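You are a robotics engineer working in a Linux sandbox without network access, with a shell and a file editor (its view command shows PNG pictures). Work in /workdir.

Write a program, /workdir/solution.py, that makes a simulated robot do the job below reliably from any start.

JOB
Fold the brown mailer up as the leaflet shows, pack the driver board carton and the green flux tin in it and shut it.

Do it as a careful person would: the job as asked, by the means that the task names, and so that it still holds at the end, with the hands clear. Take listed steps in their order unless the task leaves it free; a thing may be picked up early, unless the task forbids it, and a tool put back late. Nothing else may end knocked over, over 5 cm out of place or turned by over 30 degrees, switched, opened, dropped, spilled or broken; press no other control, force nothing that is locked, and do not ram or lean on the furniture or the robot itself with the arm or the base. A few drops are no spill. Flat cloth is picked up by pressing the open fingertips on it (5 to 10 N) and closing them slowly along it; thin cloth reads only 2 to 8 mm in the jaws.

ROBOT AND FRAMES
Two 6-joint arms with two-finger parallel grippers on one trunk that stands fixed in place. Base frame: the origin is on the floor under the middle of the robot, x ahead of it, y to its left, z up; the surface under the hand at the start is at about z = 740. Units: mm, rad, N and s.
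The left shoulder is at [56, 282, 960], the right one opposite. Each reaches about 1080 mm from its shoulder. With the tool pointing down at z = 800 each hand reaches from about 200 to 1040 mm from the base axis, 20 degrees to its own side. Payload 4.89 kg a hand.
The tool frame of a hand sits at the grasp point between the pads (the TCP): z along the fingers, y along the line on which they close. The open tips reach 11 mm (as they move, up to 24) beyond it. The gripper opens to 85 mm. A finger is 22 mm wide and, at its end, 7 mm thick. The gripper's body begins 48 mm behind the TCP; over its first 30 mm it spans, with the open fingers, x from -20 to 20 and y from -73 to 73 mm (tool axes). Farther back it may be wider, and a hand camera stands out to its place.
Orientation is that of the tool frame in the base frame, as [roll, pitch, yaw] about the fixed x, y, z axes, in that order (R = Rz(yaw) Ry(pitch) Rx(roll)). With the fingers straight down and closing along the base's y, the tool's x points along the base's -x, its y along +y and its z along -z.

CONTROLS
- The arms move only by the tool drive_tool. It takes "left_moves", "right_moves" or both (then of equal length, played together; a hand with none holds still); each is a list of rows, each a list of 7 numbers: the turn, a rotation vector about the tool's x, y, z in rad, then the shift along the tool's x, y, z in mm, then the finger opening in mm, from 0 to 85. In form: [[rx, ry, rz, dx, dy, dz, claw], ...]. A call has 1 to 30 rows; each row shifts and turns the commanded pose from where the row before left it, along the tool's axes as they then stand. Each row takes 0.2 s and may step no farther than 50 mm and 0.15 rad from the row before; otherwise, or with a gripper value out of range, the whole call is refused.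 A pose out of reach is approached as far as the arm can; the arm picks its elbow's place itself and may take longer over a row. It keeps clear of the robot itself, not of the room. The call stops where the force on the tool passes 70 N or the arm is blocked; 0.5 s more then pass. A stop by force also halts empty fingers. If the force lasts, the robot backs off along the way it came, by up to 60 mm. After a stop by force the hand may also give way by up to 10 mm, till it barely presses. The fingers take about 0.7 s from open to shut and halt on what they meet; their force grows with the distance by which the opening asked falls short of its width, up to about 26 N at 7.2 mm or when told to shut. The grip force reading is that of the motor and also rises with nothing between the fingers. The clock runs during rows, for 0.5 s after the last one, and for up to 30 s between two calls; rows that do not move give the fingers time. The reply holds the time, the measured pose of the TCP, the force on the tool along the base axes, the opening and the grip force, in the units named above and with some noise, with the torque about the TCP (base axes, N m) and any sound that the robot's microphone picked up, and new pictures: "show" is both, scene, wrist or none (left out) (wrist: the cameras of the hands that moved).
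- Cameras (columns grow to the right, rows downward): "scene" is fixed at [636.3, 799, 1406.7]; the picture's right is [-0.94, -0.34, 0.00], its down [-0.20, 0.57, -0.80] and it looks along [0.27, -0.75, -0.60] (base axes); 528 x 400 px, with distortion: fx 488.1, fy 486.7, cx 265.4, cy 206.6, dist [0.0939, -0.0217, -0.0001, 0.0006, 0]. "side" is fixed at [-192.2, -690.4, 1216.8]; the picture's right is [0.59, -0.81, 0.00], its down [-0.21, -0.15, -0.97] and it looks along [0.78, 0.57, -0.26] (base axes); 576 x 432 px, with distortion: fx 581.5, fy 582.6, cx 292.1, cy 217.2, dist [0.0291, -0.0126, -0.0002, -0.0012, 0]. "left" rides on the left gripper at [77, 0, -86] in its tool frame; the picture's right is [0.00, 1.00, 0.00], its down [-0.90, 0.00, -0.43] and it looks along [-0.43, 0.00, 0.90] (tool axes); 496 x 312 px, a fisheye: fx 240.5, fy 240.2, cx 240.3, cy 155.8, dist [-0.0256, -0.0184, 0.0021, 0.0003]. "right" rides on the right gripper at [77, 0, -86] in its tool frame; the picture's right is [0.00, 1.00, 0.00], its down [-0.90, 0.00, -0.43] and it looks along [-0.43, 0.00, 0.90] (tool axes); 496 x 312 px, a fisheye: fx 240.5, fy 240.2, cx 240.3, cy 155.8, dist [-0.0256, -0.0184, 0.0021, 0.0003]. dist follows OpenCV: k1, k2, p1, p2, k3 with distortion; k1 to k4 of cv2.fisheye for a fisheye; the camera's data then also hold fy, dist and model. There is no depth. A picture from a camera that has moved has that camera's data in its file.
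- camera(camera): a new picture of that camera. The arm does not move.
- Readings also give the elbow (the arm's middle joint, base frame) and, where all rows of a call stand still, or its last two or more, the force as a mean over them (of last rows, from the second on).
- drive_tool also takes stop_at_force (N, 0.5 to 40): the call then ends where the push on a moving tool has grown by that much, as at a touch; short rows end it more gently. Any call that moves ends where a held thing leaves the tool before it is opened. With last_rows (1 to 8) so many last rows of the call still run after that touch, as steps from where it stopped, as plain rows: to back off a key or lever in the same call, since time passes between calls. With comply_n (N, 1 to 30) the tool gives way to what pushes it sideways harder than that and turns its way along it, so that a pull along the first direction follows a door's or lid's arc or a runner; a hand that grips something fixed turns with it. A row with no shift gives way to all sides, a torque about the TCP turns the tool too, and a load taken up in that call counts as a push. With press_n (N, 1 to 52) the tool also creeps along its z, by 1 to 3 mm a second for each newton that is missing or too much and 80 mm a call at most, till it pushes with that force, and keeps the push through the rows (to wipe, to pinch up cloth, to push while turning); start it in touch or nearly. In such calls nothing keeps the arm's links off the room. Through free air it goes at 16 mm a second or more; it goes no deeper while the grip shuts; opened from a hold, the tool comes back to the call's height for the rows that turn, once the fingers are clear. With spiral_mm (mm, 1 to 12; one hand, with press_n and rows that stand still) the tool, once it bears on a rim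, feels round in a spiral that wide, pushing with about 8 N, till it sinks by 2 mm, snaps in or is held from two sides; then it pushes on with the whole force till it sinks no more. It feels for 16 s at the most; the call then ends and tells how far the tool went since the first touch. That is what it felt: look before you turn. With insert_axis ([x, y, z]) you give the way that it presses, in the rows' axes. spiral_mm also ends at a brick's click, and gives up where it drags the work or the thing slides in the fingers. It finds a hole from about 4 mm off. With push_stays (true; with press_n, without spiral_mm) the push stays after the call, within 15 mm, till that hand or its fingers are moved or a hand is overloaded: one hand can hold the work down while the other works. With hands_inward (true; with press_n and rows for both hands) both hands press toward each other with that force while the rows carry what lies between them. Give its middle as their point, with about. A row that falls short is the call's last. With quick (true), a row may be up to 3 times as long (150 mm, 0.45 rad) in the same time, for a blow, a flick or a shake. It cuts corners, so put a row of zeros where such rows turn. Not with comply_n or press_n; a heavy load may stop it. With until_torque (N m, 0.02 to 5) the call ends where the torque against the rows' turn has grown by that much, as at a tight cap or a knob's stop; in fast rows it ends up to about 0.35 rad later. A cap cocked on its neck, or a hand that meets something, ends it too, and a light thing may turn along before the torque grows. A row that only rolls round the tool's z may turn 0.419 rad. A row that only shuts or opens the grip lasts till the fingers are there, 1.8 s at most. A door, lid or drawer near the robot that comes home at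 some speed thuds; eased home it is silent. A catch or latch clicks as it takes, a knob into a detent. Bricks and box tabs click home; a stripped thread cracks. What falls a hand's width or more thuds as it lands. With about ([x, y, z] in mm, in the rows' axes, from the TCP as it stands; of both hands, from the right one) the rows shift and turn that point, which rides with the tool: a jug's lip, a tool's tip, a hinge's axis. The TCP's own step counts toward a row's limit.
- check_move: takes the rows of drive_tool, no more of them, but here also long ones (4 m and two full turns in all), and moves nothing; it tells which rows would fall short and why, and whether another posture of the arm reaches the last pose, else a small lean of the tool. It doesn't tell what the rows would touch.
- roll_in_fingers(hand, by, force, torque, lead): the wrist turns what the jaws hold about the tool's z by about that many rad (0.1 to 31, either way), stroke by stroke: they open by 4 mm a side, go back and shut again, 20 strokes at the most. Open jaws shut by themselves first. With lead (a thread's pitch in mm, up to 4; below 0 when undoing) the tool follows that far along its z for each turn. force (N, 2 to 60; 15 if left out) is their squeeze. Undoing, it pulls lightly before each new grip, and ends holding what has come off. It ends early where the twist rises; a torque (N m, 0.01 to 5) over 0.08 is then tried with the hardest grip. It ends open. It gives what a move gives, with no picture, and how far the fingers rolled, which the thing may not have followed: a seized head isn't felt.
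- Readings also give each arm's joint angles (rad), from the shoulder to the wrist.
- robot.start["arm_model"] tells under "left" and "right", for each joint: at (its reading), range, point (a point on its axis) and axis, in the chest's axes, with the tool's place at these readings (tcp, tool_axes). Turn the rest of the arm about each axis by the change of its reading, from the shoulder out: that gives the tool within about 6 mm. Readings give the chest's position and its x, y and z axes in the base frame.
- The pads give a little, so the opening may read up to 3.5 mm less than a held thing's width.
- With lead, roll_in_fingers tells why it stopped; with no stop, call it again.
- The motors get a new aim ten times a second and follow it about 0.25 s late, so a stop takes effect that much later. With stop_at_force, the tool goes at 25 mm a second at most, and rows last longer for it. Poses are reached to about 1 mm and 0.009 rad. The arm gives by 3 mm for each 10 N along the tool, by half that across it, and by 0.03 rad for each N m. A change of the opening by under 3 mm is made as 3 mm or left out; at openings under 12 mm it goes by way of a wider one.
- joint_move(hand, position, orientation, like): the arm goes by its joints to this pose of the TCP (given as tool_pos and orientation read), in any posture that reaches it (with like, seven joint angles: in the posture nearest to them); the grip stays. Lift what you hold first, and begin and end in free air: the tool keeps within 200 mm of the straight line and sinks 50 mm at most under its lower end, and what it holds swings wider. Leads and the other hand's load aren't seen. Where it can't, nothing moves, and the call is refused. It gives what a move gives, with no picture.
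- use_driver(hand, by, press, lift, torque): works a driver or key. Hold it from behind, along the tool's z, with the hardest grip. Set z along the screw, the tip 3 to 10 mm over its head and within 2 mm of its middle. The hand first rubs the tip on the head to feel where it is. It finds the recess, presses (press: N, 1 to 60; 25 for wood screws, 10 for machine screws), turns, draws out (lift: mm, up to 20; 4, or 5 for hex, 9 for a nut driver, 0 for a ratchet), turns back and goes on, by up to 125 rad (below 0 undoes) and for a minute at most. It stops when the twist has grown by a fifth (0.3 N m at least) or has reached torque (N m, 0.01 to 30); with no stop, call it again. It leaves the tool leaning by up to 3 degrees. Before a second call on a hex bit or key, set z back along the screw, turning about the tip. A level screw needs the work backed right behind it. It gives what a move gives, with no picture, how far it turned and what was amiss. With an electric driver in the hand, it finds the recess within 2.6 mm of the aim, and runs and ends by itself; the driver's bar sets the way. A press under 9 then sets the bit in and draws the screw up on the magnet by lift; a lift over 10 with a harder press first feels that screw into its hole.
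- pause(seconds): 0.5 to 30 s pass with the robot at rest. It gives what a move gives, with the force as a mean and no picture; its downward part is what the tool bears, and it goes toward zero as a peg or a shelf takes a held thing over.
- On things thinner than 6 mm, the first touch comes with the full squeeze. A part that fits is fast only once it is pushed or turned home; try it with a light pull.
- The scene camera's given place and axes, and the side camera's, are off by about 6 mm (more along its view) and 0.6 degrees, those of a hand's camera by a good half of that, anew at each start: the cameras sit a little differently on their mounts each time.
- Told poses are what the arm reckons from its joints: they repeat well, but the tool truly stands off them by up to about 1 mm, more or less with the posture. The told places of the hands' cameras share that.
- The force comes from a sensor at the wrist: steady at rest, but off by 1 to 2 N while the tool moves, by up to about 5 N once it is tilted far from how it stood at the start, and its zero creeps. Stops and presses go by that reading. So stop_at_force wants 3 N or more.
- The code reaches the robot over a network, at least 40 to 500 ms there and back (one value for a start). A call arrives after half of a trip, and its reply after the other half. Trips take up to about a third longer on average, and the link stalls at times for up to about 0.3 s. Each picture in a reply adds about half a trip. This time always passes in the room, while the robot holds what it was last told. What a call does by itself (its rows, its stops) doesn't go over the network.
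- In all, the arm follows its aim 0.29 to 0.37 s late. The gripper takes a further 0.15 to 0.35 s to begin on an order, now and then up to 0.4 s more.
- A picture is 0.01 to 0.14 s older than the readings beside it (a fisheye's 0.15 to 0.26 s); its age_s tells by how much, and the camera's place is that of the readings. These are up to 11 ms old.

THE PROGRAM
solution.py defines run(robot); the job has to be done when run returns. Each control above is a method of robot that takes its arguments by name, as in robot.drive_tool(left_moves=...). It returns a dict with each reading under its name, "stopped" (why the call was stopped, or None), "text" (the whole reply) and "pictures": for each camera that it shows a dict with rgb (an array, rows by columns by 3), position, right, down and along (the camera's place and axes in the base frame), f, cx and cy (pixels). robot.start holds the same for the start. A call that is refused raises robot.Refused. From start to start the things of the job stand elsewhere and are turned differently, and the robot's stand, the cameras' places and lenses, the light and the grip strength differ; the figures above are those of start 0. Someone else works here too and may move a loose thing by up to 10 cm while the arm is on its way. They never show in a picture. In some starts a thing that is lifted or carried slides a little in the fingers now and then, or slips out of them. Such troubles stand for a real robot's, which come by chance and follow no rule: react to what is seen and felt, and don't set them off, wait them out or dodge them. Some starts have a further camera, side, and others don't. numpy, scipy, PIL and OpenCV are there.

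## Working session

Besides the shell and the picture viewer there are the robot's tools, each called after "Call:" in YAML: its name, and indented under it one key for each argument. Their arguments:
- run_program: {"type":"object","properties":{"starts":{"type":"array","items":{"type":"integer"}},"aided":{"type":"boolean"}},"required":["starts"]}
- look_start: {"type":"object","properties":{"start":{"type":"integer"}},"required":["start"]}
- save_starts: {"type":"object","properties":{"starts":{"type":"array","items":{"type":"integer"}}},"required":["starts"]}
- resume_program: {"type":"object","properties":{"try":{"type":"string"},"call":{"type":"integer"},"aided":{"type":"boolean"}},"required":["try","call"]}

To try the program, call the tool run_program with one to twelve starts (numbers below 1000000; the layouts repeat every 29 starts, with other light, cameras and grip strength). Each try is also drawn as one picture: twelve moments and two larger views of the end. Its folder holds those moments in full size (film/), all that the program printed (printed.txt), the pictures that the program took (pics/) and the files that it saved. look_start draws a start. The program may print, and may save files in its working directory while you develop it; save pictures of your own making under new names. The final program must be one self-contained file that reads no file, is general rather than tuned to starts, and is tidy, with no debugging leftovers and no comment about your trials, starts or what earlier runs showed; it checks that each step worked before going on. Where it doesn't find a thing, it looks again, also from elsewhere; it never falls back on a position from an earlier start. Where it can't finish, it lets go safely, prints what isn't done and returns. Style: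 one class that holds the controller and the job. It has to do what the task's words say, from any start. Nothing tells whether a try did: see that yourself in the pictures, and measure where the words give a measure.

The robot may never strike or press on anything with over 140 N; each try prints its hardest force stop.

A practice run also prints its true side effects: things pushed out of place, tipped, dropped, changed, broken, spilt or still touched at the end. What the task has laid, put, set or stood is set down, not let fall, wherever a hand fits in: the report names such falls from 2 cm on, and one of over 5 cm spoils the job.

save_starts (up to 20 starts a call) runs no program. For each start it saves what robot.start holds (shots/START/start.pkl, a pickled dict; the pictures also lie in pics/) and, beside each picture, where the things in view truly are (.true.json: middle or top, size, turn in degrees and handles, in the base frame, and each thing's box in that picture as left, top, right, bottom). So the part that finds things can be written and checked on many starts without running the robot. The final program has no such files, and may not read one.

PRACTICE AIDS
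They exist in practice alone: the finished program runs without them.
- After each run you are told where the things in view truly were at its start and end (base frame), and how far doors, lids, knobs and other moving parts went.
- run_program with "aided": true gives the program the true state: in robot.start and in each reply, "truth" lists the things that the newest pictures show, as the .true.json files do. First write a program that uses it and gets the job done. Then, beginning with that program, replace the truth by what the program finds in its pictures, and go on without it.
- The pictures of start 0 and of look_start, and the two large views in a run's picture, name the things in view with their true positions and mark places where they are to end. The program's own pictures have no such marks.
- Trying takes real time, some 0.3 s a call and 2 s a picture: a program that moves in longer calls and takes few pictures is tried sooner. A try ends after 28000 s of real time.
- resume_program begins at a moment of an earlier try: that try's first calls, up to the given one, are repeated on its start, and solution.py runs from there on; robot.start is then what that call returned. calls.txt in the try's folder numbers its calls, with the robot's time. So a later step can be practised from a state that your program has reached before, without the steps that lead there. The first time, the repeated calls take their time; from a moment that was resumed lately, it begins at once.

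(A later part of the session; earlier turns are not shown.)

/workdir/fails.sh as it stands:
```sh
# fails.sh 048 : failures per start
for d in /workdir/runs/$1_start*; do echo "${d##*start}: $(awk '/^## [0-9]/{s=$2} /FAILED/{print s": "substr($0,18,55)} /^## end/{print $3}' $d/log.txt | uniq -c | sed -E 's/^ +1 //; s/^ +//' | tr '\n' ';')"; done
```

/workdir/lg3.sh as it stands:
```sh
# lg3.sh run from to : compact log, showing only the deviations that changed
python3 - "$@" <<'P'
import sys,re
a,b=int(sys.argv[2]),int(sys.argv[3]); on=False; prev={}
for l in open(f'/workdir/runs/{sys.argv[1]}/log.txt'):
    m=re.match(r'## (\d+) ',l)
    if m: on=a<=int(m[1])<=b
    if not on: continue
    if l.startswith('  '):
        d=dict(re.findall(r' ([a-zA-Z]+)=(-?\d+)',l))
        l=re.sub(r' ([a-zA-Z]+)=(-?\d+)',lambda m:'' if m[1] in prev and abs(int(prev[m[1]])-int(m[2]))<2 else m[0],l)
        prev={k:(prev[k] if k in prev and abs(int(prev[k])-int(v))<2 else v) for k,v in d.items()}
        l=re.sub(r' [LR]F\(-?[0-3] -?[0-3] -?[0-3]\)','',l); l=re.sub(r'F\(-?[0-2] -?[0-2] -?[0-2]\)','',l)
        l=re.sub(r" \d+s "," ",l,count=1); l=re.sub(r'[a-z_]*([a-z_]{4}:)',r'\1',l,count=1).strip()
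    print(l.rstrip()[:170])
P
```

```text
truly, at the end (base frame, mm): brown mailer middle [684.0, 186.0, 741.0], turned -90.0 degrees; driver board carton middle [682.0, 223.0, 751.0], turned 1.0 degrees; brown mailer inside top [688.0, 186.0, 743.0], turned -90.0 degrees; green flux tin middle [684.0, 152.0, 751.0], turned 97.0 degrees; brown mailer left wall top middle [684.0, 276.0, 799.0], turned to 92.1 degrees (shut 90.0, open 0.0); brown mailer right wall top middle [684.0, 96.0, 799.0], turned to 91.5 degrees (shut 90.0, open 0.0); brown mailer left front ear middle [652.0, 276.0, 770.0], turned to 89.5 degrees (shut 90.0, open 0.0); brown mailer right front ear middle [652.0, 96.0, 770.0], turned to 89.5 degrees (shut 90.0, open 0.0); brown mailer left outer wall middle [684.0, 279.0, 771.0], turned to 89.5 degrees (shut 90.0, open 0.0); brown mailer right outer wall middle [684.0, 92.0, 771.0], turned to 89.5 degrees (shut 90.0, open 0.0); brown mailer left lid wing middle [684.0, 266.0, 776.0], turned to 94.7 degrees (shut 90.0, open 0.0); brown mailer left inner wall middle [684.0, 272.0, 771.0], turned to 87.2 degrees (shut 90.0, open 0.0); brown mailer right lid wing middle [685.0, 106.0, 776.0], turned to 95.9 degrees (shut 90.0, open 0.0); brown mailer right inner wall middle [684.0, 99.0, 771.0], turned to 87.8 degrees (shut 90.0, open 0.0); brown mailer left back ear middle [715.0, 276.0, 769.0], turned to 89.5 degrees (shut 90.0, open 0.0); brown mailer right back ear middle [715.0, 96.0, 769.0], turned to 89.5 degrees (shut 90.0, open 0.0)
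truly, parts that move: brown mailer left front ear turns from 90 (shut) to 0 (open) degrees: -0 at the start, -38.1 to 157.5 on the way, 89.5 at the end; brown mailer left inner wall turns from 90 (shut) to 0 (open) degrees: 0 at the start, 0 to 108.8 on the way, 87.2 at the end; brown mailer left wall top turns from 90 (shut) to 0 (open) degrees: 0 at the start, 0 to 98.9 on the way, 92.1 at the end; brown mailer left outer wall turns from 90 (shut) to 0 (open) degrees: -0 at the start, -0 to 90.3 on the way, 89.5 at the end; brown mailer right inner wall turns from 90 (shut) to 0 (open) degrees: 0 at the start, 0 to 109.5 on the way, 87.8 at the end; brown mailer front wall turns from 90 (shut) to 0 (open) degrees: 0 at the start, -2.5 to 149.4 on the way, 89.1 at the end; brown mailer right wall top turns from 90 (shut) to 0 (open) degrees: 0 at the start, -1.3 to 98.5 on the way, 91.5 at the end; brown mailer left back ear turns from 90 (shut) to 0 (open) degrees: 0 at the start, -45.9 to 151.9 on the way, 89.5 at the end
The mailer is folded, packed and shut.

start 9: the program ran to its end; ended at 671 s after 252 calls; force stops 0; side effects: none; picture: runs/050_start9/film.png
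truly, at the start (base frame, mm): brown mailer middle [754.0, 293.0, 741.0], turned -96.0 degrees; driver board carton middle [935.0, 95.0, 748.0], turned 23.0 degrees; brown mailer inside top [758.0, 293.0, 743.0], turned -96.0 degrees; green flux tin middle [1008.0, -11.0, 748.0], turned 32.0 degrees; brown mailer left front ear middle [683.0, 417.0, 741.0], turned to -0.0 degrees (shut 90.0, open 0.0); brown mailer front wall middle [669.0, 303.0, 741.0], turned to 0.0 degrees (shut 90.0, open 0.0); brown mailer left outer wall middle [767.0, 415.0, 741.0], turned to -0.0 degrees (shut 90.0, open 0.0); brown mailer left wall top middle [771.0, 447.0, 741.0], turned to 0.0 degrees (shut 90.0, open 0.0); brown mailer right front ear middle [658.0, 188.0, 741.0], turned to -0.0 degrees (shut 90.0, open 0.0); brown mailer left inner wall middle [774.0, 479.0, 741.0], turned to 0.0 degrees (shut 90.0, open 0.0)
truly, at the end (base frame, mm): brown mailer middle [735.0, 185.0, 741.0], turned -90.0 degrees; driver board carton middle [732.0, 224.0, 751.0], turned 1.0 degrees; brown mailer inside top [739.0, 185.0, 743.0], turned -90.0 degrees; green flux tin middle [735.0, 153.0, 751.0], turned 9.0 degrees; brown mailer left wall top middle [735.0, 275.0, 799.0], turned to 91.6 degrees (shut 90.0, open 0.0); brown mailer right wall top middle [735.0, 95.0, 799.0], turned to 91.3 degrees (shut 90.0, open 0.0); brown mailer left front ear middle [703.0, 275.0, 770.0], turned to 89.5 degrees (shut 90.0, open 0.0); brown mailer right front ear middle [703.0, 95.0, 770.0], turned to 89.5 degrees (shut 90.0, open 0.0); brown mailer left outer wall middle [735.0, 279.0, 771.0], turned to 89.5 degrees (shut 90.0, open 0.0); brown mailer right outer wall middle [735.0, 91.0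, 771.0], turned to 89.5 degrees (shut 90.0, open 0.0); brown mailer left lid wing middle [735.0, 265.0, 776.0], turned to 95.5 degrees (shut 90.0, open 0.0); brown mailer left inner wall middle [735.0, 271.0, 771.0], turned to 87.7 degrees (shut 90.0, open 0.0); brown mailer right inner wall middle [735.0, 99.0, 771.0], turned to 88.0 degrees (shut 90.0, open 0.0); brown mailer right lid wing middle [736.0, 106.0, 776.0], turned to 99.3 degrees (shut 90.0, open 0.0); brown mailer left back ear middle [766.0, 275.0, 769.0], turned to 89.5 degrees (shut 90.0, open 0.0); brown mailer right back ear middle [766.0, 95.0, 769.0], turned to 89.5 degrees (shut 90.0, open 0.0)
truly, parts that move: brown mailer left front ear turns from 90 (shut) to 0 (open) degrees: -0 at the start, -44.4 to 157.6 on the way, 89.5 at the end; brown mailer front wall turns from 90 (shut) to 0 (open) degrees: 0 at the start, -2.4 to 150.9 on the way, 89.1 at the end; brown mailer left outer wall turns from 90 (shut) to 0 (open) degrees: -0 at the start, -0 to 90.3 on the way, 89.5 at the end; brown mailer left wall top turns from 90 (shut) to 0 (open) degrees: 0 at the start, 0 to 99.2 on the way, 91.6 at the end; brown mailer right front ear turns from 90 (shut) to 0 (open) degrees: -0 at the start, -44.4 to 155.2 on the way, 89.5 at the end; brown mailer left inner wall turns from 90 (shut) to 0 (open) degrees: 0 at the start, 0 to 109.3 on the way, 87.7 at the end; brown mailer right outer wall turns from 90 (shut) to 0 (open) degrees: -0 at the start, -0.1 to 90.4 on the way, 89.5 at the end; brown mailer right wall top turns from 90 (shut) to 0 (open) degrees: 0 at the start, -1.4 to 98.8 on the way, 91.3 at the end
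The mailer is folded, packed and shut.

start 13: the program ran to its end; ended at 584 s after 225 calls; force stops 0; side effects: none; picture: runs/050_start13/film.png
truly, at the start (base frame, mm): brown mailer middle [758.0, 60.0, 741.0], turned -76.0 degrees; driver board carton middle [760.0, -244.0, 748.0], turned -66.0 degrees; brown mailer inside top [762.0, 61.0, 743.0], turned -76.0 degrees; green flux tin middle [908.0, -137.0, 748.0], turned 143.0 degrees; duster middle [750.0, -376.0, 757.0], its own corners [[815.0, -286.0, 741.0], [850.0, -381.0, 746.0], [680.0, -388.0, 749.0], [695.0, -299.0, 741.0]], 25% lying open; green wax stick middle [940.0, -340.0, 775.0], turned -90.0 degrees; blue polishing block middle [940.0, -410.0, 766.0], turned -90.0 degrees; brown mailer left front ear middle [648.0, 150.0, 741.0], turned to -0.0 degrees (shut 90.0, open 0.0); brown mailer right inner wall middle [804.0, -121.0, 741.0], turned to 0.0 degrees (shut 90.0, open 0.0); brown mailer left wall top middle [720.0, 210.0, 741.0], turned to 0.0 degrees (shut 90.0, open 0.0); brown mailer left inner wall middle [712.0, 241.0, 741.0], turned to 0.0 degrees (shut 90.0, open 0.0); brown mailer left outer wall middle [728.0, 178.0, 741.0], turned to -0.0 degrees (shut 90.0, open 0.0); dusting brush middle [1000.0, -300.0, 776.0], turned -90.0 degrees; brown mailer right wall top middle [796.0, -90.0, 741.0], turned to 0.0 degrees (shut 90.0, open 0.0); orange oil bottle middle [1005.0, -370.0, 780.0], turned -90.0 degrees; brown mailer right front ear middle [704.0, -72.0, 741.0], turned to -0.0 degrees (shut 90.0, open 0.0)
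truly, at the end (base frame, mm): brown mailer middle [735.0, 184.0, 741.0], turned -90.0 degrees; driver board carton middle [732.0, 222.0, 751.0], turned -1.0 degrees; brown mailer inside top [739.0, 184.0, 743.0], turned -90.0 degrees; green flux tin middle [735.0, 150.0, 751.0], turned 127.0 degrees; brown mailer right wall top middle [735.0, 94.0, 799.0], turned to 91.7 degrees (shut 90.0, open 0.0); brown mailer left wall top middle [736.0, 274.0, 799.0], turned to 91.5 degrees (shut 90.0, open 0.0); brown mailer right front ear middle [703.0, 94.0, 770.0], turned to 89.5 degrees (shut 90.0, open 0.0); brown mailer left front ear middle [704.0, 274.0, 770.0], turned to 89.5 degrees (shut 90.0, open 0.0); brown mailer right outer wall middle [735.0, 90.0, 771.0], turned to 89.5 degrees (shut 90.0, open 0.0); brown mailer left outer wall middle [736.0, 277.0, 771.0], turned to 89.5 degrees (shut 90.0, open 0.0); brown mailer right lid wing middle [735.0, 105.0, 777.0], turned to 98.7 degrees (shut 90.0, open 0.0); brown mailer right inner wall middle [735.0, 97.0, 771.0], turned to 87.6 degrees (shut 90.0, open 0.0); brown mailer left lid wing middle [736.0, 263.0, 777.0], turned to 96.7 degrees (shut 90.0, open 0.0); brown mailer left inner wall middle [736.0, 270.0, 771.0], turned to 87.8 degrees (shut 90.0, open 0.0); brown mailer right back ear middle [766.0, 94.0, 769.0], turned to 89.5 degrees (shut 90.0, open 0.0); brown mailer left back ear middle [767.0, 274.0, 769.0], turned to 89.5 degrees (shut 90.0, open 0.0)
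truly, parts that move: brown mailer left front ear turns from 90 (shut) to 0 (open) degrees: -0 at the start, -43.2 to 155 on the way, 89.5 at the end; brown mailer right inner wall turns from 90 (shut) to 0 (open) degrees: 0 at the start, 0 to 108.8 on the way, 87.6 at the end; brown mailer left wall top turns from 90 (shut) to 0 (open) degrees: 0 at the start, 0 to 99.1 on the way, 91.5 at the end; brown mailer left inner wall turns from 90 (shut) to 0 (open) degrees: 0 at the start, 0 to 108.8 on the way, 87.8 at the end; brown mailer left outer wall turns from 90 (shut) to 0 (open) degrees: -0 at the start, -0 to 90.3 on the way, 89.5 at the end; brown mailer right wall top turns from 90 (shut) to 0 (open) degrees: 0 at the start, -1.2 to 98.4 on the way, 91.7 at the end; brown mailer right front ear turns from 90 (shut) to 0 (open) degrees: -0 at the start, -43.2 to 154.3 on the way, 89.5 at the end; brown mailer right outer wall turns from 90 (shut) to 0 (open) degrees: -0 at the start, -0.1 to 90.4 on the way, 89.5 at the end
The mailer is folded, packed and shut.

start 14: the program ran to its end; ended at 656 s after 272 calls; force stops 0; side effects: none; picture: runs/050_start14/film.png
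truly, at the start (base frame, mm): brown mailer middle [718.0, 197.0, 741.0], turned -62.0 degrees; driver board carton middle [714.0, -55.0, 748.0], turned 136.0 degrees; brown mailer inside top [722.0, 199.0, 743.0], turned -62.0 degrees; green flux tin middle [998.0, -37.0, 748.0], turned 173.0 degrees; brown mailer left inner wall middle [632.0, 362.0, 741.0], turned to 0.0 degrees (shut 90.0, open 0.0); brown mailer left front ear middle [590.0, 259.0, 741.0], turned to -0.0 degrees (shut 90.0, open 0.0); brown mailer left wall top middle [646.0, 334.0, 741.0], turned to 0.0 degrees (shut 90.0, open 0.0); brown mailer left outer wall middle [661.0, 305.0, 741.0], turned to -0.0 degrees (shut 90.0, open 0.0); duster middle [699.0, -276.0, 757.0], its own corners [[765.0, -186.0, 741.0], [799.0, -281.0, 746.0], [630.0, -288.0, 749.0], [645.0, -199.0, 741.0]], 25% lying open; brown mailer left back ear middle [739.0, 337.0, 741.0], turned to 0.0 degrees (shut 90.0, open 0.0); brown mailer front wall middle [643.0, 157.0, 741.0], turned to 0.0 degrees (shut 90.0, open 0.0); brown mailer right front ear middle [697.0, 56.0, 741.0], turned to -0.0 degrees (shut 90.0, open 0.0); brown mailer back wall middle [794.0, 236.0, 741.0], turned to -0.0 degrees (shut 90.0, open 0.0); brown mailer left lid wing middle [821.0, 367.0, 741.0], turned to 0.0 degrees (shut 90.0, open 0.0)
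truly, at the end (base frame, mm): brown mailer middle [688.0, 187.0, 741.0], turned -90.0 degrees; driver board carton middle [685.0, 224.0, 751.0], turned 179.0 degrees; brown mailer inside top [692.0, 187.0, 743.0], turned -90.0 degrees; green flux tin middle [689.0, 152.0, 751.0], turned 165.0 degrees; brown mailer left wall top middle [688.0, 277.0, 799.0], turned to 91.5 degrees (shut 90.0, open 0.0); brown mailer right wall top middle [687.0, 97.0, 799.0], turned to 90.9 degrees (shut 90.0, open 0.0); brown mailer left front ear middle [656.0, 277.0, 770.0], turned to 89.5 degrees (shut 90.0, open 0.0); brown mailer right front ear middle [655.0, 97.0, 770.0], turned to 89.5 degrees (shut 90.0, open 0.0); brown mailer left outer wall middle [688.0, 280.0, 771.0], turned to 89.5 degrees (shut 90.0, open 0.0); brown mailer right outer wall middle [687.0, 93.0, 771.0], turned to 89.5 degrees (shut 90.0, open 0.0); brown mailer left lid wing middle [688.0, 267.0, 776.0], turned to 95.5 degrees (shut 90.0, open 0.0); brown mailer left inner wall middle [688.0, 273.0, 771.0], turned to 87.8 degrees (shut 90.0, open 0.0); brown mailer right lid wing middle [687.0, 108.0, 776.0], turned to 97.3 degrees (shut 90.0, open 0.0); brown mailer right inner wall middle [687.0, 101.0, 771.0], turned to 88.4 degrees (shut 90.0, open 0.0); brown mailer left back ear middle [719.0, 277.0, 769.0], turned to 89.5 degrees (shut 90.0, open 0.0); brown mailer right back ear middle [718.0, 97.0, 769.0], turned to 89.5 degrees (shut 90.0, open 0.0)
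truly, parts that move: brown mailer left inner wall turns from 90 (shut) to 0 (open) degrees: 0 at the start, 0 to 108.1 on the way, 87.8 at the end; brown mailer left front ear turns from 90 (shut) to 0 (open) degrees: -0 at the start, -40.6 to 155.7 on the way, 89.5 at the end; brown mailer left wall top turns from 90 (shut) to 0 (open) degrees: 0 at the start, 0 to 99.1 on the way, 91.5 at the end; brown mailer left outer wall turns from 90 (shut) to 0 (open) degrees: -0 at the start, -0 to 90.3 on the way, 89.5 at the end; brown mailer left back ear turns from 90 (shut) to 0 (open) degrees: 0 at the start, -42.5 to 153.6 on the way, 89.5 at the end; brown mailer front wall turns from 90 (shut) to 0 (open) degrees: 0 at the start, -2.3 to 150 on the way, 89.1 at the end; brown mailer right front ear turns from 90 (shut) to 0 (open) degrees: -0 at the start, -40.6 to 154.1 on the way, 89.5 at the end; brown mailer back wall turns from 90 (shut) to 0 (open) degrees: -0 at the start, -0.7 to 152.3 on the way, 91.3 at the end
The mailer is folded, packed and shut.

start 17: the program ran to its end; ended at 667 s after 270 calls; force stops 0; side effects: none; picture: runs/050_start17/film.png
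truly, at the start (base frame, mm): brown mailer middle [825.0, 279.0, 741.0], turned -49.0 degrees; driver board carton middle [757.0, 52.0, 748.0], turned -42.0 degrees; brown mailer inside top [828.0, 281.0, 743.0], turned -49.0 degrees; green flux tin middle [808.0, -137.0, 748.0], turned -97.0 degrees; brown mailer left inner wall middle [704.0, 421.0, 741.0], turned to 0.0 degrees (shut 90.0, open 0.0); brown mailer left front ear middle [687.0, 311.0, 741.0], turned to -0.0 degrees (shut 90.0, open 0.0); brown mailer left wall top middle [724.0, 396.0, 741.0], turned to 0.0 degrees (shut 90.0, open 0.0); brown mailer left outer wall middle [746.0, 372.0, 741.0], turned to -0.0 degrees (shut 90.0, open 0.0); duster middle [749.0, -276.0, 757.0], its own corners [[815.0, -186.0, 741.0], [849.0, -281.0, 746.0], [680.0, -288.0, 749.0], [695.0, -199.0, 741.0]], 25% lying open; brown mailer left back ear middle [814.0, 421.0, 741.0], turned to 0.0 degrees (shut 90.0, open 0.0); brown mailer front wall middle [761.0, 223.0, 741.0], turned to 0.0 degrees (shut 90.0, open 0.0); brown mailer left lid wing middle [887.0, 468.0, 741.0], turned to 0.0 degrees (shut 90.0, open 0.0); brown mailer back wall middle [890.0, 335.0, 741.0], turned to -0.0 degrees (shut 90.0, open 0.0); green wax stick middle [940.0, -240.0, 775.0], turned -90.0 degrees; brown mailer right front ear middle [836.0, 137.0, 741.0], turned to -0.0 degrees (shut 90.0, open 0.0); brown mailer lid middle [954.0, 389.0, 741.0], turned to -0.0 degrees (shut 90.0, open 0.0)
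truly, at the end (base frame, mm): brown mailer middle [735.0, 185.0, 741.0], turned -90.0 degrees; driver board carton middle [731.0, 220.0, 751.0], turned 1.0 degrees; brown mailer inside top [739.0, 185.0, 743.0], turned -90.0 degrees; green flux tin middle [737.0, 149.0, 751.0], turned -126.0 degrees; brown mailer right wall top middle [736.0, 95.0, 799.0], turned to 90.7 degrees (shut 90.0, open 0.0); brown mailer left wall top middle [734.0, 275.0, 799.0], turned to 91.2 degrees (shut 90.0, open 0.0); brown mailer right front ear middle [704.0, 95.0, 770.0], turned to 89.5 degrees (shut 90.0, open 0.0); brown mailer left front ear middle [702.0, 275.0, 770.0], turned to 89.5 degrees (shut 90.0, open 0.0); brown mailer right outer wall middle [736.0, 92.0, 771.0], turned to 89.5 degrees (shut 90.0, open 0.0); brown mailer left outer wall middle [734.0, 279.0, 771.0], turned to 89.5 degrees (shut 90.0, open 0.0); brown mailer right lid wing middle [736.0, 106.0, 776.0], turned to 96.9 degrees (shut 90.0, open 0.0); brown mailer right inner wall middle [736.0, 99.0, 771.0], turned to 88.6 degrees (shut 90.0, open 0.0); brown mailer left lid wing middle [734.0, 265.0, 776.0], turned to 96.9 degrees (shut 90.0, open 0.0); brown mailer left inner wall middle [734.0, 272.0, 771.0], turned to 88.1 degrees (shut 90.0, open 0.0); brown mailer right back ear middle [767.0, 95.0, 769.0], turned to 89.5 degrees (shut 90.0, open 0.0); brown mailer left back ear middle [765.0, 276.0, 769.0], turned to 89.5 degrees (shut 90.0, open 0.0)
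truly, parts that move: brown mailer left inner wall turns from 90 (shut) to 0 (open) degrees: 0 at the start, 0 to 107.2 on the way, 88.1 at the end; brown mailer left front ear turns from 90 (shut) to 0 (open) degrees: -0 at the start, -46.8 to 156 on the way, 89.5 at the end; brown mailer left wall top turns from 90 (shut) to 0 (open) degrees: 0 at the start, 0 to 99.1 on the way, 91.2 at the end; brown mailer left outer wall turns from 90 (shut) to 0 (open) degrees: -0 at the start, -0 to 90.2 on the way, 89.5 at the end; brown mailer left back ear turns from 90 (shut) to 0 (open) degrees: 0 at the start, -49.3 to 153.6 on the way, 89.5 at the end; brown mailer front wall turns from 90 (shut) to 0 (open) degrees: 0 at the start, -2.4 to 151.5 on the way, 89.2 at the end; brown mailer left lid wing turns from 90 (shut) to 0 (open) degrees: 0 at the start, 0 to 169.3 on the way, 96.9 at the end; brown mailer back wall turns from 90 (shut) to 0 (open) degrees: -0 at the start, -0.8 to 154.3 on the way, 91.3 at the end
The mailer is folded, packed and shut.

start 20: the program ran to its end; ended at 667 s after 250 calls; force stops 0; side effects: none; picture: runs/050_start20/film.png
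truly, at the start (base frame, mm): brown mailer middle [810.0, 173.0, 741.0], turned -14.0 degrees; driver board carton middle [762.0, -85.0, 748.0], turned 136.0 degrees; brown mailer inside top [811.0, 177.0, 743.0], turned -14.0 degrees; green flux tin middle [905.0, -69.0, 748.0], turned -160.0 degrees; brown mailer left lid wing middle [752.0, 364.0, 741.0], turned to 0.0 degrees (shut 90.0, open 0.0); brown mailer left back ear middle [720.0, 283.0, 741.0], turned to 0.0 degrees (shut 90.0, open 0.0); brown mailer left inner wall middle [629.0, 219.0, 741.0], turned to -0.0 degrees (shut 90.0, open 0.0); brown mailer left wall top middle [660.0, 211.0, 741.0], turned to -0.0 degrees (shut 90.0, open 0.0); brown mailer left outer wall middle [692.0, 203.0, 741.0], turned to -0.0 degrees (shut 90.0, open 0.0); brown mailer lid middle [852.0, 337.0, 741.0], turned to -0.0 degrees (shut 90.0, open 0.0); brown mailer back wall middle [831.0, 256.0, 741.0], turned to -0.0 degrees (shut 90.0, open 0.0); brown mailer tuck flap middle [872.0, 415.0, 741.0], turned to -0.0 degrees (shut 90.0, open 0.0); duster middle [749.0, -226.0, 757.0], its own corners [[815.0, -136.0, 741.0], [849.0, -231.0, 746.0], [680.0, -238.0, 749.0], [695.0, -149.0, 741.0]], 25% lying open; brown mailer left front ear middle [678.0, 120.0, 741.0], turned to -0.0 degrees (shut 90.0, open 0.0); brown mailer right lid wing middle [952.0, 312.0, 741.0], turned to 0.0 degrees (shut 90.0, open 0.0); brown mailer front wall middle [789.0, 90.0, 741.0], turned to 0.0 degrees (shut 90.0, open 0.0)
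truly, at the end (base frame, mm): brown mailer middle [736.0, 184.0, 741.0], turned -90.0 degrees; driver board carton middle [732.0, 222.0, 751.0], turned -179.0 degrees; brown mailer inside top [740.0, 184.0, 743.0], turned -90.0 degrees; green flux tin middle [737.0, 151.0, 751.0], turned 169.0 degrees; brown mailer right wall top middle [736.0, 94.0, 799.0], turned to 91.3 degrees (shut 90.0, open 0.0); brown mailer left wall top middle [736.0, 274.0, 799.0], turned to 91.6 degrees (shut 90.0, open 0.0); brown mailer right front ear middle [704.0, 94.0, 770.0], turned to 89.5 degrees (shut 90.0, open 0.0); brown mailer left front ear middle [704.0, 274.0, 770.0], turned to 89.5 degrees (shut 90.0, open 0.0); brown mailer right outer wall middle [736.0, 91.0, 771.0], turned to 89.5 degrees (shut 90.0, open 0.0); brown mailer left outer wall middle [736.0, 278.0, 771.0], turned to 89.5 degrees (shut 90.0, open 0.0); brown mailer right inner wall middle [736.0, 98.0, 771.0], turned to 88.0 degrees (shut 90.0, open 0.0); brown mailer right lid wing middle [736.0, 106.0, 776.0], turned to 99.1 degrees (shut 90.0, open 0.0); brown mailer left lid wing middle [736.0, 264.0, 776.0], turned to 95.2 degrees (shut 90.0, open 0.0); brown mailer left inner wall middle [736.0, 271.0, 771.0], turned to 87.7 degrees (shut 90.0, open 0.0); brown mailer right back ear middle [767.0, 94.0, 769.0], turned to 89.5 degrees (shut 90.0, open 0.0); brown mailer left back ear middle [767.0, 274.0, 769.0], turned to 89.5 degrees (shut 90.0, open 0.0)
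truly, parts that move: brown mailer left lid wing turns from 90 (shut) to 0 (open) degrees: 0 at the start, 0 to 165.8 on the way, 95.2 at the end; brown mailer left back ear turns from 90 (shut) to 0 (open) degrees: 0 at the start, -56.6 to 155.6 on the way, 89.5 at the end; brown mailer left inner wall turns from 90 (shut) to 0 (open) degrees: -0 at the start, -0 to 108.1 on the way, 87.7 at the end; brown mailer left wall top turns from 90 (shut) to 0 (open) degrees: -0 at the start, -0 to 99 on the way, 91.6 at the end; brown mailer left outer wall turns from 90 (shut) to 0 (open) degrees: -0 at the start, -0 to 90.3 on the way, 89.5 at the end; brown mailer lid turns from 90 (shut) to 0 (open) degrees: -0 at the start, -8.2 to 91.1 on the way, 91.1 at the end; brown mailer back wall turns from 90 (shut) to 0 (open) degrees: -0 at the start, -0.6 to 156.5 on the way, 91.3 at the end; brown mailer tuck flap turns from 90 (shut) to 0 (open) degrees: -0 at the start, -0.8 to 115.9 on the way, 88.5 at the end
The mailer is folded, packed and shut.

start 25: the program ran to its end; ended at 645 s after 264 calls; force stops 0; side effects: none; picture: runs/050_start25/film.png
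truly, at the start (base frame, mm): brown mailer middle [754.0, 256.0, 741.0], turned -106.0 degrees; driver board carton middle [650.0, -42.0, 748.0], turned -7.0 degrees; brown mailer inside top [758.0, 255.0, 743.0], turned -106.0 degrees; green flux tin middle [859.0, 34.0, 748.0], turned -99.0 degrees; brown mailer left front ear middle [706.0, 390.0, 741.0], turned to -0.0 degrees (shut 90.0, open 0.0); brown mailer left outer wall middle [789.0, 374.0, 741.0], turned to -0.0 degrees (shut 90.0, open 0.0); brown mailer left wall top middle [798.0, 405.0, 741.0], turned to 0.0 degrees (shut 90.0, open 0.0); brown mailer front wall middle [672.0, 280.0, 741.0], turned to 0.0 degrees (shut 90.0, open 0.0); brown mailer left inner wall middle [807.0, 435.0, 741.0], turned to 0.0 degrees (shut 90.0, open 0.0); brown mailer left back ear middle [867.0, 343.0, 741.0], turned to 0.0 degrees (shut 90.0, open 0.0); brown mailer right inner wall middle [701.0, 77.0, 741.0], turned to 0.0 degrees (shut 90.0, open 0.0); duster middle [699.0, -276.0, 757.0], its own corners [[765.0, -186.0, 741.0], [799.0, -281.0, 746.0], [630.0, -288.0, 749.0], [645.0, -199.0, 741.0]], 25% lying open; brown mailer back wall middle [836.0, 232.0, 741.0], turned to -0.0 degrees (shut 90.0, open 0.0); brown mailer right front ear middle [641.0, 170.0, 741.0], turned to -0.0 degrees (shut 90.0, open 0.0); brown mailer right wall top middle [710.0, 108.0, 741.0], turned to 0.0 degrees (shut 90.0, open 0.0); brown mailer right outer wall middle [719.0, 139.0, 741.0], turned to -0.0 degrees (shut 90.0, open 0.0)
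truly, at the end (base frame, mm): brown mailer middle [687.0, 187.0, 741.0], turned -90.0 degrees; driver board carton middle [686.0, 222.0, 751.0], turned 1.0 degrees; brown mailer inside top [691.0, 187.0, 743.0], turned -90.0 degrees; green flux tin middle [688.0, 150.0, 751.0], turned -131.0 degrees; brown mailer left wall top middle [687.0, 277.0, 799.0], turned to 91.8 degrees (shut 90.0, open 0.0); brown mailer right wall top middle [687.0, 96.0, 799.0], turned to 90.6 degrees (shut 90.0, open 0.0); brown mailer left front ear middle [655.0, 277.0, 770.0], turned to 89.5 degrees (shut 90.0, open 0.0); brown mailer right front ear middle [655.0, 96.0, 770.0], turned to 89.5 degrees (shut 90.0, open 0.0); brown mailer left outer wall middle [687.0, 280.0, 771.0], turned to 89.5 degrees (shut 90.0, open 0.0); brown mailer left lid wing middle [688.0, 266.0, 776.0], turned to 96.1 degrees (shut 90.0, open 0.0); brown mailer left inner wall middle [687.0, 273.0, 771.0], turned to 87.5 degrees (shut 90.0, open 0.0); brown mailer right outer wall middle [687.0, 93.0, 771.0], turned to 89.5 degrees (shut 90.0, open 0.0); brown mailer right inner wall middle [687.0, 100.0, 771.0], turned to 88.7 degrees (shut 90.0, open 0.0); brown mailer right lid wing middle [687.0, 107.0, 776.0], turned to 97.1 degrees (shut 90.0, open 0.0); brown mailer left back ear middle [718.0, 277.0, 769.0], turned to 89.5 degrees (shut 90.0, open 0.0); brown mailer right back ear middle [718.0, 96.0, 769.0], turned to 89.5 degrees (shut 90.0, open 0.0)
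truly, parts that move: brown mailer left front ear turns from 90 (shut) to 0 (open) degrees: -0 at the start, -48.2 to 158 on the way, 89.5 at the end; brown mailer left outer wall turns from 90 (shut) to 0 (open) degrees: -0 at the start, -0 to 90.3 on the way, 89.5 at the end; brown mailer left wall top turns from 90 (shut) to 0 (open) degrees: 0 at the start, 0 to 99.1 on the way, 91.8 at the end; brown mailer front wall turns from 90 (shut) to 0 (open) degrees: 0 at the start, -2.6 to 151.9 on the way, 89.1 at the end; brown mailer left inner wall turns from 90 (shut) to 0 (open) degrees: 0 at the start, 0 to 109.1 on the way, 87.5 at the end; brown mailer left back ear turns from 90 (shut) to 0 (open) degrees: 0 at the start, -48.6 to 150.9 on the way, 89.5 at the end; brown mailer right inner wall turns from 90 (shut) to 0 (open) degrees: 0 at the start, 0 to 107.4 on the way, 88.7 at the end; brown mailer back wall turns from 90 (shut) to 0 (open) degrees: -0 at the start, -0.7 to 154.1 on the way, 91.3 at the end
The mailer is folded, packed and shut.

start 26: the program ran to its end; ended at 597 s after 232 calls; force stops 0; side effects: none; picture: runs/050_start26/film.png
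truly, at the start (base frame, mm): brown mailer middle [788.0, 125.0, 741.0], turned -64.0 degrees; driver board carton middle [713.0, -118.0, 748.0], turned -162.0 degrees; brown mailer inside top [791.0, 127.0, 743.0], turned -64.0 degrees; green flux tin middle [852.0, -165.0, 748.0], turned 92.0 degrees; duster middle [750.0, -326.0, 757.0], its own corners [[815.0, -236.0, 741.0], [850.0, -331.0, 746.0], [680.0, -338.0, 749.0], [695.0, -249.0, 741.0]], 25% lying open; green wax stick middle [940.0, -290.0, 775.0], turned -90.0 degrees; blue polishing block middle [940.0, -360.0, 766.0], turned -90.0 degrees; brown mailer left front ear middle [661.0, 191.0, 741.0], turned to -0.0 degrees (shut 90.0, open 0.0); dusting brush middle [1000.0, -250.0, 776.0], turned -90.0 degrees; orange oil bottle middle [1005.0, -320.0, 780.0], turned -90.0 degrees; metal polish bottle middle [1005.0, -390.0, 781.0], turned -90.0 degrees; brown mailer right front ear middle [763.0, -15.0, 741.0], turned to -0.0 degrees (shut 90.0, open 0.0); brown mailer left inner wall middle [704.0, 293.0, 741.0], turned to 0.0 degrees (shut 90.0, open 0.0); brown mailer left wall top middle [719.0, 264.0, 741.0], turned to 0.0 degrees (shut 90.0, open 0.0); brown mailer right inner wall middle [871.0, -42.0, 741.0], turned to 0.0 degrees (shut 90.0, open 0.0); brown mailer left outer wall middle [733.0, 235.0, 741.0], turned to -0.0 degrees (shut 90.0, open 0.0)
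truly, at the end (base frame, mm): brown mailer middle [735.0, 183.0, 741.0], turned -90.0 degrees; driver board carton middle [734.0, 223.0, 751.0], turned -180.0 degrees; brown mailer inside top [739.0, 183.0, 743.0], turned -90.0 degrees; green flux tin middle [736.0, 151.0, 751.0], turned 79.0 degrees; brown mailer left wall top middle [735.0, 274.0, 799.0], turned to 92.1 degrees (shut 90.0, open 0.0); brown mailer right wall top middle [735.0, 93.0, 799.0], turned to 91.5 degrees (shut 90.0, open 0.0); brown mailer left front ear middle [703.0, 274.0, 770.0], turned to 89.5 degrees (shut 90.0, open 0.0); brown mailer right front ear middle [703.0, 93.0, 770.0], turned to 89.5 degrees (shut 90.0, open 0.0); brown mailer left outer wall middle [735.0, 277.0, 771.0], turned to 89.5 degrees (shut 90.0, open 0.0); brown mailer left lid wing middle [735.0, 263.0, 776.0], turned to 97.3 degrees (shut 90.0, open 0.0); brown mailer left inner wall middle [735.0, 270.0, 771.0], turned to 87.2 degrees (shut 90.0, open 0.0); brown mailer right outer wall middle [735.0, 90.0, 771.0], turned to 89.5 degrees (shut 90.0, open 0.0); brown mailer right inner wall middle [735.0, 97.0, 771.0], turned to 87.8 degrees (shut 90.0, open 0.0); brown mailer right lid wing middle [735.0, 105.0, 776.0], turned to 98.8 degrees (shut 90.0, open 0.0); brown mailer left back ear middle [766.0, 274.0, 769.0], turned to 89.5 degrees (shut 90.0, open 0.0); brown mailer right back ear middle [766.0, 93.0, 769.0], turned to 89.5 degrees (shut 90.0, open 0.0)
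truly, parts that move: brown mailer left front ear turns from 90 (shut) to 0 (open) degrees: -0 at the start, -44.2 to 156.3 on the way, 89.5 at the end; brown mailer right front ear turns from 90 (shut) to 0 (open) degrees: -0 at the start, -44.2 to 151.9 on the way, 89.5 at the end; brown mailer left inner wall turns from 90 (shut) to 0 (open) degrees: 0 at the start, 0 to 108 on the way, 87.2 at the end; brown mailer left wall top turns from 90 (shut) to 0 (open) degrees: 0 at the start, 0 to 99 on the way, 92.1 at the end; brown mailer right inner wall turns from 90 (shut) to 0 (open) degrees: 0 at the start, 0 to 103.2 on the way, 87.8 at the end; brown mailer left outer wall turns from 90 (shut) to 0 (open) degrees: -0 at the start, -0 to 90.3 on the way, 89.5 at the end; brown mailer front wall turns from 90 (shut) to 0 (open) degrees: 0 at the start, -2.5 to 150.9 on the way, 89.1 at the end; brown mailer left back ear turns from 90 (shut) to 0 (open) degrees: 0 at the start, -46.2 to 153.7 on the way, 89.5 at the end
The mailer is folded, packed and shut.

start 27: the program ran to its end; ended at 608 s after 238 calls; force stops 0; side effects: none; picture: runs/050_start27/film.png
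truly, at the start (base frame, mm): brown mailer middle [738.0, 189.0, 741.0], turned -105.0 degrees; driver board carton middle [728.0, -94.0, 748.0], turned 177.0 degrees; brown mailer inside top [742.0, 188.0, 743.0], turned -105.0 degrees; green flux tin middle [829.0, -141.0, 748.0], turned -51.0 degrees; brown mailer front wall middle [656.0, 211.0, 741.0], turned to 0.0 degrees (shut 90.0, open 0.0); duster middle [749.0, -326.0, 757.0], its own corners [[815.0, -236.0, 741.0], [849.0, -331.0, 746.0], [680.0, -338.0, 749.0], [695.0, -249.0, 741.0]], 25% lying open; brown mailer right front ear middle [627.0, 100.0, 741.0], turned to -0.0 degrees (shut 90.0, open 0.0); brown mailer right inner wall middle [690.0, 9.0, 741.0], turned to 0.0 degrees (shut 90.0, open 0.0); brown mailer left front ear middle [687.0, 322.0, 741.0], turned to -0.0 degrees (shut 90.0, open 0.0); brown mailer right wall top middle [698.0, 39.0, 741.0], turned to 0.0 degrees (shut 90.0, open 0.0); brown mailer right outer wall middle [706.0, 71.0, 741.0], turned to -0.0 degrees (shut 90.0, open 0.0); brown mailer left outer wall middle [771.0, 307.0, 741.0], turned to -0.0 degrees (shut 90.0, open 0.0); brown mailer left wall top middle [779.0, 338.0, 741.0], turned to 0.0 degrees (shut 90.0, open 0.0)
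truly, at the end (base frame, mm): brown mailer middle [735.0, 185.0, 741.0], turned -90.0 degrees; driver board carton middle [733.0, 224.0, 751.0], turned -180.0 degrees; brown mailer inside top [739.0, 186.0, 743.0], turned -90.0 degrees; green flux tin middle [734.0, 153.0, 751.0], turned -65.0 degrees; brown mailer right wall top middle [735.0, 95.0, 799.0], turned to 91.7 degrees (shut 90.0, open 0.0); brown mailer left wall top middle [734.0, 276.0, 799.0], turned to 90.7 degrees (shut 90.0, open 0.0); brown mailer right front ear middle [703.0, 95.0, 770.0], turned to 89.5 degrees (shut 90.0, open 0.0); brown mailer left front ear middle [702.0, 275.0, 770.0], turned to 89.5 degrees (shut 90.0, open 0.0); brown mailer right outer wall middle [735.0, 92.0, 771.0], turned to 89.5 degrees (shut 90.0, open 0.0); brown mailer left outer wall middle [734.0, 279.0, 771.0], turned to 89.5 degrees (shut 90.0, open 0.0); brown mailer right lid wing middle [735.0, 107.0, 777.0], turned to 98.3 degrees (shut 90.0, open 0.0); brown mailer right inner wall middle [735.0, 99.0, 771.0], turned to 87.6 degrees (shut 90.0, open 0.0); brown mailer left lid wing middle [734.0, 265.0, 777.0], turned to 95.9 degrees (shut 90.0, open 0.0); brown mailer left inner wall middle [734.0, 272.0, 771.0], turned to 88.6 degrees (shut 90.0, open 0.0); brown mailer right back ear middle [766.0, 96.0, 769.0], turned to 89.5 degrees (shut 90.0, open 0.0); brown mailer left back ear middle [765.0, 276.0, 769.0], turned to 89.5 degrees (shut 90.0, open 0.0)
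truly, parts that move: brown mailer front wall turns from 90 (shut) to 0 (open) degrees: 0 at the start, -2.3 to 151.8 on the way, 89.1 at the end; brown mailer right front ear turns from 90 (shut) to 0 (open) degrees: -0 at the start, -47.9 to 152.8 on the way, 89.5 at the end; brown mailer right inner wall turns from 90 (shut) to 0 (open) degrees: 0 at the start, 0 to 109 on the way, 87.6 at the end; brown mailer left front ear turns from 90 (shut) to 0 (open) degrees: -0 at the start, -47.9 to 154.1 on the way, 89.5 at the end; brown mailer right wall top turns from 90 (shut) to 0 (open) degrees: 0 at the start, -1.4 to 98.7 on the way, 91.7 at the end; brown mailer right outer wall turns from 90 (shut) to 0 (open) degrees: -0 at the start, -0.1 to 90.4 on the way, 89.5 at the end; brown mailer left outer wall turns from 90 (shut) to 0 (open) degrees: -0 at the start, -0 to 90.2 on the way, 89.5 at the end; brown mailer left wall top turns from 90 (shut) to 0 (open) degrees: 0 at the start, 0 to 99.1 on the way, 90.7 at the end
The mailer is folded, packed and shut.

start 28: the program ran to its end; ended at 735 s after 291 calls; force stops 0; side effects: none; picture: runs/050_start28/film.png
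truly, at the start (base frame, mm): brown mailer middle [731.0, 262.0, 741.0], turned 62.0 degrees; driver board carton middle [952.0, -17.0, 748.0], turned -98.0 degrees; brown mailer inside top [728.0, 263.0, 743.0], turned 62.0 degrees; green flux tin middle [628.0, -53.0, 748.0], turned 155.0 degrees; duster middle [700.0, -176.0, 757.0], its own corners [[765.0, -86.0, 741.0], [800.0, -181.0, 746.0], [630.0, -188.0, 749.0], [645.0, -99.0, 741.0]], 25% lying open; brown mailer right lid wing middle [629.0, 433.0, 741.0], turned to 0.0 degrees (shut 90.0, open 0.0); brown mailer lid middle [582.0, 341.0, 741.0], turned to -0.0 degrees (shut 90.0, open 0.0); brown mailer right back ear middle [711.0, 402.0, 741.0], turned to 0.0 degrees (shut 90.0, open 0.0); brown mailer tuck flap middle [511.0, 379.0, 741.0], turned to -0.0 degrees (shut 90.0, open 0.0); brown mailer back wall middle [656.0, 302.0, 741.0], turned to -0.0 degrees (shut 90.0, open 0.0); green wax stick middle [890.0, -140.0, 775.0], turned -90.0 degrees; blue polishing block middle [890.0, -210.0, 766.0], turned -90.0 degrees; brown mailer right outer wall middle [789.0, 370.0, 741.0], turned to -0.0 degrees (shut 90.0, open 0.0); brown mailer right wall top middle [804.0, 398.0, 741.0], turned to 0.0 degrees (shut 90.0, open 0.0); brown mailer right inner wall middle [819.0, 426.0, 741.0], turned to 0.0 degrees (shut 90.0, open 0.0); brown mailer left lid wing middle [532.0, 250.0, 741.0], turned to 0.0 degrees (shut 90.0, open 0.0)
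truly, at the end (base frame, mm): brown mailer middle [685.0, 185.0, 741.0], turned -90.0 degrees; driver board carton middle [684.0, 222.0, 751.0], turned 179.0 degrees; brown mailer inside top [689.0, 185.0, 743.0], turned -90.0 degrees; green flux tin middle [684.0, 150.0, 751.0], turned 44.0 degrees; brown mailer right wall top middle [685.0, 95.0, 799.0], turned to 91.3 degrees (shut 90.0, open 0.0); brown mailer left wall top middle [685.0, 275.0, 799.0], turned to 92.0 degrees (shut 90.0, open 0.0); brown mailer right front ear middle [653.0, 95.0, 770.0], turned to 89.5 degrees (shut 90.0, open 0.0); brown mailer left front ear middle [653.0, 275.0, 770.0], turned to 89.5 degrees (shut 90.0, open 0.0); brown mailer right outer wall middle [685.0, 91.0, 771.0], turned to 89.5 degrees (shut 90.0, open 0.0); brown mailer left outer wall middle [685.0, 279.0, 771.0], turned to 89.5 degrees (shut 90.0, open 0.0); brown mailer right lid wing middle [685.0, 105.0, 776.0], turned to 96.3 degrees (shut 90.0, open 0.0); brown mailer right inner wall middle [685.0, 99.0, 771.0], turned to 88.0 degrees (shut 90.0, open 0.0); brown mailer left lid wing middle [685.0, 265.0, 776.0], turned to 95.6 degrees (shut 90.0, open 0.0); brown mailer left inner wall middle [685.0, 271.0, 771.0], turned to 87.3 degrees (shut 90.0, open 0.0); brown mailer right back ear middle [716.0, 95.0, 769.0], turned to 89.5 degrees (shut 90.0, open 0.0); brown mailer left back ear middle [716.0, 275.0, 769.0], turned to 89.5 degrees (shut 90.0, open 0.0)
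truly, parts that move: brown mailer right lid wing turns from 90 (shut) to 0 (open) degrees: 0 at the start, 0 to 167.3 on the way, 96.3 at the end; brown mailer lid turns from 90 (shut) to 0 (open) degrees: -0 at the start, -7.8 to 91.1 on the way, 91.1 at the end; brown mailer right back ear turns from 90 (shut) to 0 (open) degrees: 0 at the start, -43.2 to 151.7 on the way, 89.5 at the end; brown mailer tuck flap turns from 90 (shut) to 0 (open) degrees: -0 at the start, -0 to 115.5 on the way, 88.5 at the end; brown mailer back wall turns from 90 (shut) to 0 (open) degrees: -0 at the start, -0.8 to 152.5 on the way, 91.3 at the end; brown mailer right outer wall turns from 90 (shut) to 0 (open) degrees: -0 at the start, -0.1 to 90.4 on the way, 89.5 at the end; brown mailer right wall top turns from 90 (shut) to 0 (open) degrees: 0 at the start, -1.3 to 98.6 on the way, 91.3 at the end; brown mailer right inner wall turns from 90 (shut) to 0 (open) degrees: 0 at the start, 0 to 107.7 on the way, 88 at the end
The mailer is folded, packed and shut.
```

```bash
cd /workdir; ./fails.sh 050; for s in 0 3 6 9 13 14 17 20 25 26 27 28; do ./lg3.sh 050_start$s 16 16 | sed -n '5,7p' | sed 's/ RF([^)]*)//; s/_lid:[0-9]* //' | tr '\n' '|' | cut -c1-220; echo; done
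```

```text
0: 752s;
13: 584s;
14: 15: the green flux tin is not in the fingers');656s;
17: 15: the green flux tin is not in the fingers');667s;
20: 667s;
25: 646s;
26: 597s;
27: 608s;
28: 735s;
3: 592s;
6: 565s;
9: 670s;
252 L(0 45 156)g33F(1 -2 7) box(-1 0 1)0.1 l=4 fp=116|254 L(-0 -21 73)g47F(1 -6 4) box(-1 0 1)0.1 l=68|255 L(-0 -48 52)g50F(-0 -1 3) box(-1 0 1)0.1 l=91 fp=89|

209 L(-0 46 158)g34F(1 0 5) box(-1 1 1)0.3 l=4 fp=114|211 L(-0 -20 75)g47F(-1 -2 5) box(-1 1 1)0.3 l=64 fp=118|212 L(-0 -49 54)g50 box(-2 -0 1)0.3 l=90 fp=89|

209 L(0 45 157)g34F(1 -1 5) box(1 2 1)0.2 l=4 fp=114|211 L(-1 -21 74)g46F(-1 -4 5) box(-0 2 1)0.2 l=65 fp=118|212 L(-2 -48 52)g50 box(-0 2 1)0.2 l=91 fp=89|

241 L(1 44 156)g34F(0 0 6) box(1 1 1)0.1 l=4 fp=114|243 L(0 -23 74)g46F(0 -3 4) box(1 1 1)0.1 l=68|245 L(0 -49 53)g50 box(1 1 1)0.1 l=91 fp=89|

215 L(0 46 157)g34F(-0 -1 6) box(2 1 1)0.5 l=4 fp=115|217 L(-0 -22 74)g47F(1 -4 4) box(1 1 1)0.5 l=68|218 L(-0 -49 53)g50 box(1 1 1)0.5 l=91 fp=89|

261 L(1 46 156)g34F(1 -1 7) box(-1 2 1)0.1 l=4 fp=116|263 L(-0 -23 74)g46F(0 -3 5) box(-1 2 1)0.1 l=68 fp=112|265 L(-0 -50 53)g50 box(-1 3 1)0.1 l=91 fp=89|

260 L(0 44 156)g34F(1 -1 7) box(-1 -0 1)-0.3 l=5 fp=118|262 L(-1 -23 74)g46F(3 -5 6) box(-1 1 1)-0.3 l=68 fp=115|263 L(-1 -50 53)g50F(1 1 4) box(-1 1 1)-0.3 l=91 fp=88|

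240 L(-1 43 156)g34F(-1 0 5) box(1 1 1)0.1 l=5 fp=116|242 L(-1 -24 74)g46F(1 -4 3) box(1 1 1)0.1 l=68 fp=113|243 L(-1 -51 53)g50 box(1 1 1)0.1 l=91 fp=88|

253 L(0 45 157)g34F(-1 -1 6) box(-1 2 1)0.0 l=4 fp=114|255 L(0 -21 74)g46F(2 -4 3) box(-1 2 1)0.0 l=68|257 L(0 -49 53)g50 box(-1 2 1)0.0 l=91 fp=88|

221 L(-1 43 157)g34F(-0 -2 8) box(1 -0 1)0.2 l=5 fp=116|223 L(-2 -23 74)g45F(2 -4 5) box(1 -0 1)0.2 l=68|225 L(-0 -49 53)g50F(1 2 5) box(1 -0 1)0.2 l=91 fp=88|

228 L(-1 44 158)g34F(1 -1 6) box(-0 -0 1)0.2 l=4 fp=112|230 L(-1 -22 75)g45F(-1 -2 3) box(-0 1 1)0.2 l=66 fp=116|231 L(-1 -49 54)g50 box(-0 1 1)0.2 l=90 fp=90|

281 L(0 45 157)g34F(0 -1 6) box(-1 -0 1)0.4 l=4 fp=115|283 L(-0 -23 73)g47F(-0 -4 6) box(-1 1 1)0.4 l=67|284 L(-1 -50 52)g50F(-2 0 3) box(-1 1 1)0.4 l=91 fp=88|
```

```bash
cd /workdir; for s in 14 17; do ./lg3.sh 050_start$s 15 15 | grep -vE "look|ents|draw|empt|None|item carton" | cut -c1-230 | head -24; grep -h "STOP" runs/050_start$s/log.txt | grep -v "force on the tool" | cut -c1-300; done; grep -c "pick:.*g4[5-9] \|pick:.*g5[0-2] " runs/050_*/log.txt | tr '\n' ' ' | sed 's/runs.050_start//g; s/.log.txt//g'
```

```text
## 15 pack_tin call 202 507s
# item ux tin (array([996., -37.]), 0) ('true', [998.0, -37.0, 748.0], 173.0, 0, 'inbox', array([222.2, 314. ,   8. ]))
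# grip right 195 29
# item ux tin (array([994., -37.]), 0) ('true', [998.0, -37.0, 748.0], 173.0, 0, 'inbox', array([222.2, 314. ,   8. ]))
# grip right 195 29
210 pick:718 L(-190 -70 181)g0 box(-1 2 1)0.2
211 pick:720 R(224 306 127)g85 box(-1 2 1)0.2
# item ux tin (array([995., -37.]), 0) ('true', [998.0, -37.0, 748.0], 173.0, 0, 'inbox', array([222.2, 314. ,   8. ]))
213 pick:726 R(223 308 41)g77 box(-1 2 1)0.2
214 pick:727 R(223 308 14)g77 box(-1 2 1)0.2
215 pick:729 R(223 311 9)g51 box(-1 2 1)0.2
216 pick:732 R(222 311 83)g51 box(-1 2 1)0.2
217 park:777 R(306 132 31)g51 box(-1 2 1)0.2
218 down:742 R(306 132 9)g51 box(-1 2 1)0.2   STOP row 7 (right hand): the force on the tool changed by as much as was asked; the commanded pose now l
219 down:743 R(306 131 12)g64 box(-1 2 1)0.2
220 park:781 R(307 131 141)g64 box(-1 2 1)0.2
# item ux tin (array([ 815.9, -120. ]), 0) ('true', [818.0, -119.0, 748.0], 180.0, 0, 'inbox', array([304.7, 134.2,   8. ]))
# grip right 195 22.0
223 pick:718 L(-190 -70 181)g0 box(-1 2 1)0.2
224 pick:720 R(307 128 126)g85 box(-1 2 1)0.2
# item ux tin (array([ 814.9, -120. ]), 0) ('true', [818.0, -119.0, 748.0], 180.0, 0, 'inbox', array([304.7, 134.2,   8. ]))
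226 pick:726 R(307 129 39)g77 box(-1 2 1)0.2
227 pick:727 R(307 129 14)g77 box(-1 2 1)0.2
228 pick:729 R(306 132 4)g0 box(-1 2 1)0.2
## 15 pack_tin call 214 541s
# item ux tin (array([ 807., -138.]), 0) ('true', [808.0, -137.0, 748.0], -97.0, 0, 'inbox', array([321.2,  71.7,   8. ]))
# grip right 225 22.0
# item ux tin (array([ 808., -138.]), 0) ('true', [808.0, -137.0, 748.0], -97.0, 0, 'inbox', array([321.2,  71.7,   8. ]))
# grip right 225 22.0
222 pick:718 L(-190 -70 181)g0 box(-1 -0 1)-0.4
223 pick:720 R(326 68 126)g85 box(-1 -0 1)-0.4
# item ux tin (array([ 807., -138.]), 0) ('true', [808.0, -137.0, 748.0], -97.0, 0, 'inbox', array([321.2,  71.7,   8. ]))
225 pick:726 R(325 68 39)g77 box(-1 -0 1)-0.4
226 pick:727 R(325 68 14)g77 box(-1 -0 1)-0.4
227 pick:729 R(323 71 4)g0 box(-1 -0 1)-0.4
# FAILED Failed('the green flux tin is not in the fingers')
# item ux tin (array([868., -62.]), 0) ('true', [869.0, -61.0, 748.0], -98.0, 0, 'inbox', array([245.5, 133. ,   8. ]))
# grip right 210 22.0
# item ux tin (array([867., -62.]), 0) ('true', [869.0, -61.0, 748.0], -98.0, 0, 'inbox', array([245.5, 133. ,   8. ]))
# grip right 210 22.0
242 pick:718 L(-190 -70 181)g0 box(-1 -0 1)-0.4
243 pick:720 R(250 126 127)g85 box(-1 -0 1)-0.4
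# item ux tin (array([868., -61.]), 0) ('true', [869.0, -61.0, 748.0], -98.0, 0, 'inbox', array([245.5, 133. ,   8. ]))
245 pick:726 R(248 128 40)g77 box(-1 -0 1)-0.4
246 pick:727 R(248 129 14)g77 box(-1 -0 1)-0.4
247 pick:729 R(247 131 8)g51 box(-1 -0 1)-0.4
248 pick:732 R(247 131 83)g51 box(-1 -0 1)-0.4
249 pack:823 R(36 -10 84)g51 box(-1 -0 1)-0.4
0:0 13:0 14:0 17:0 20:0 25:0 26:0 27:0 28:0 3:0 6:0 9:0 
```

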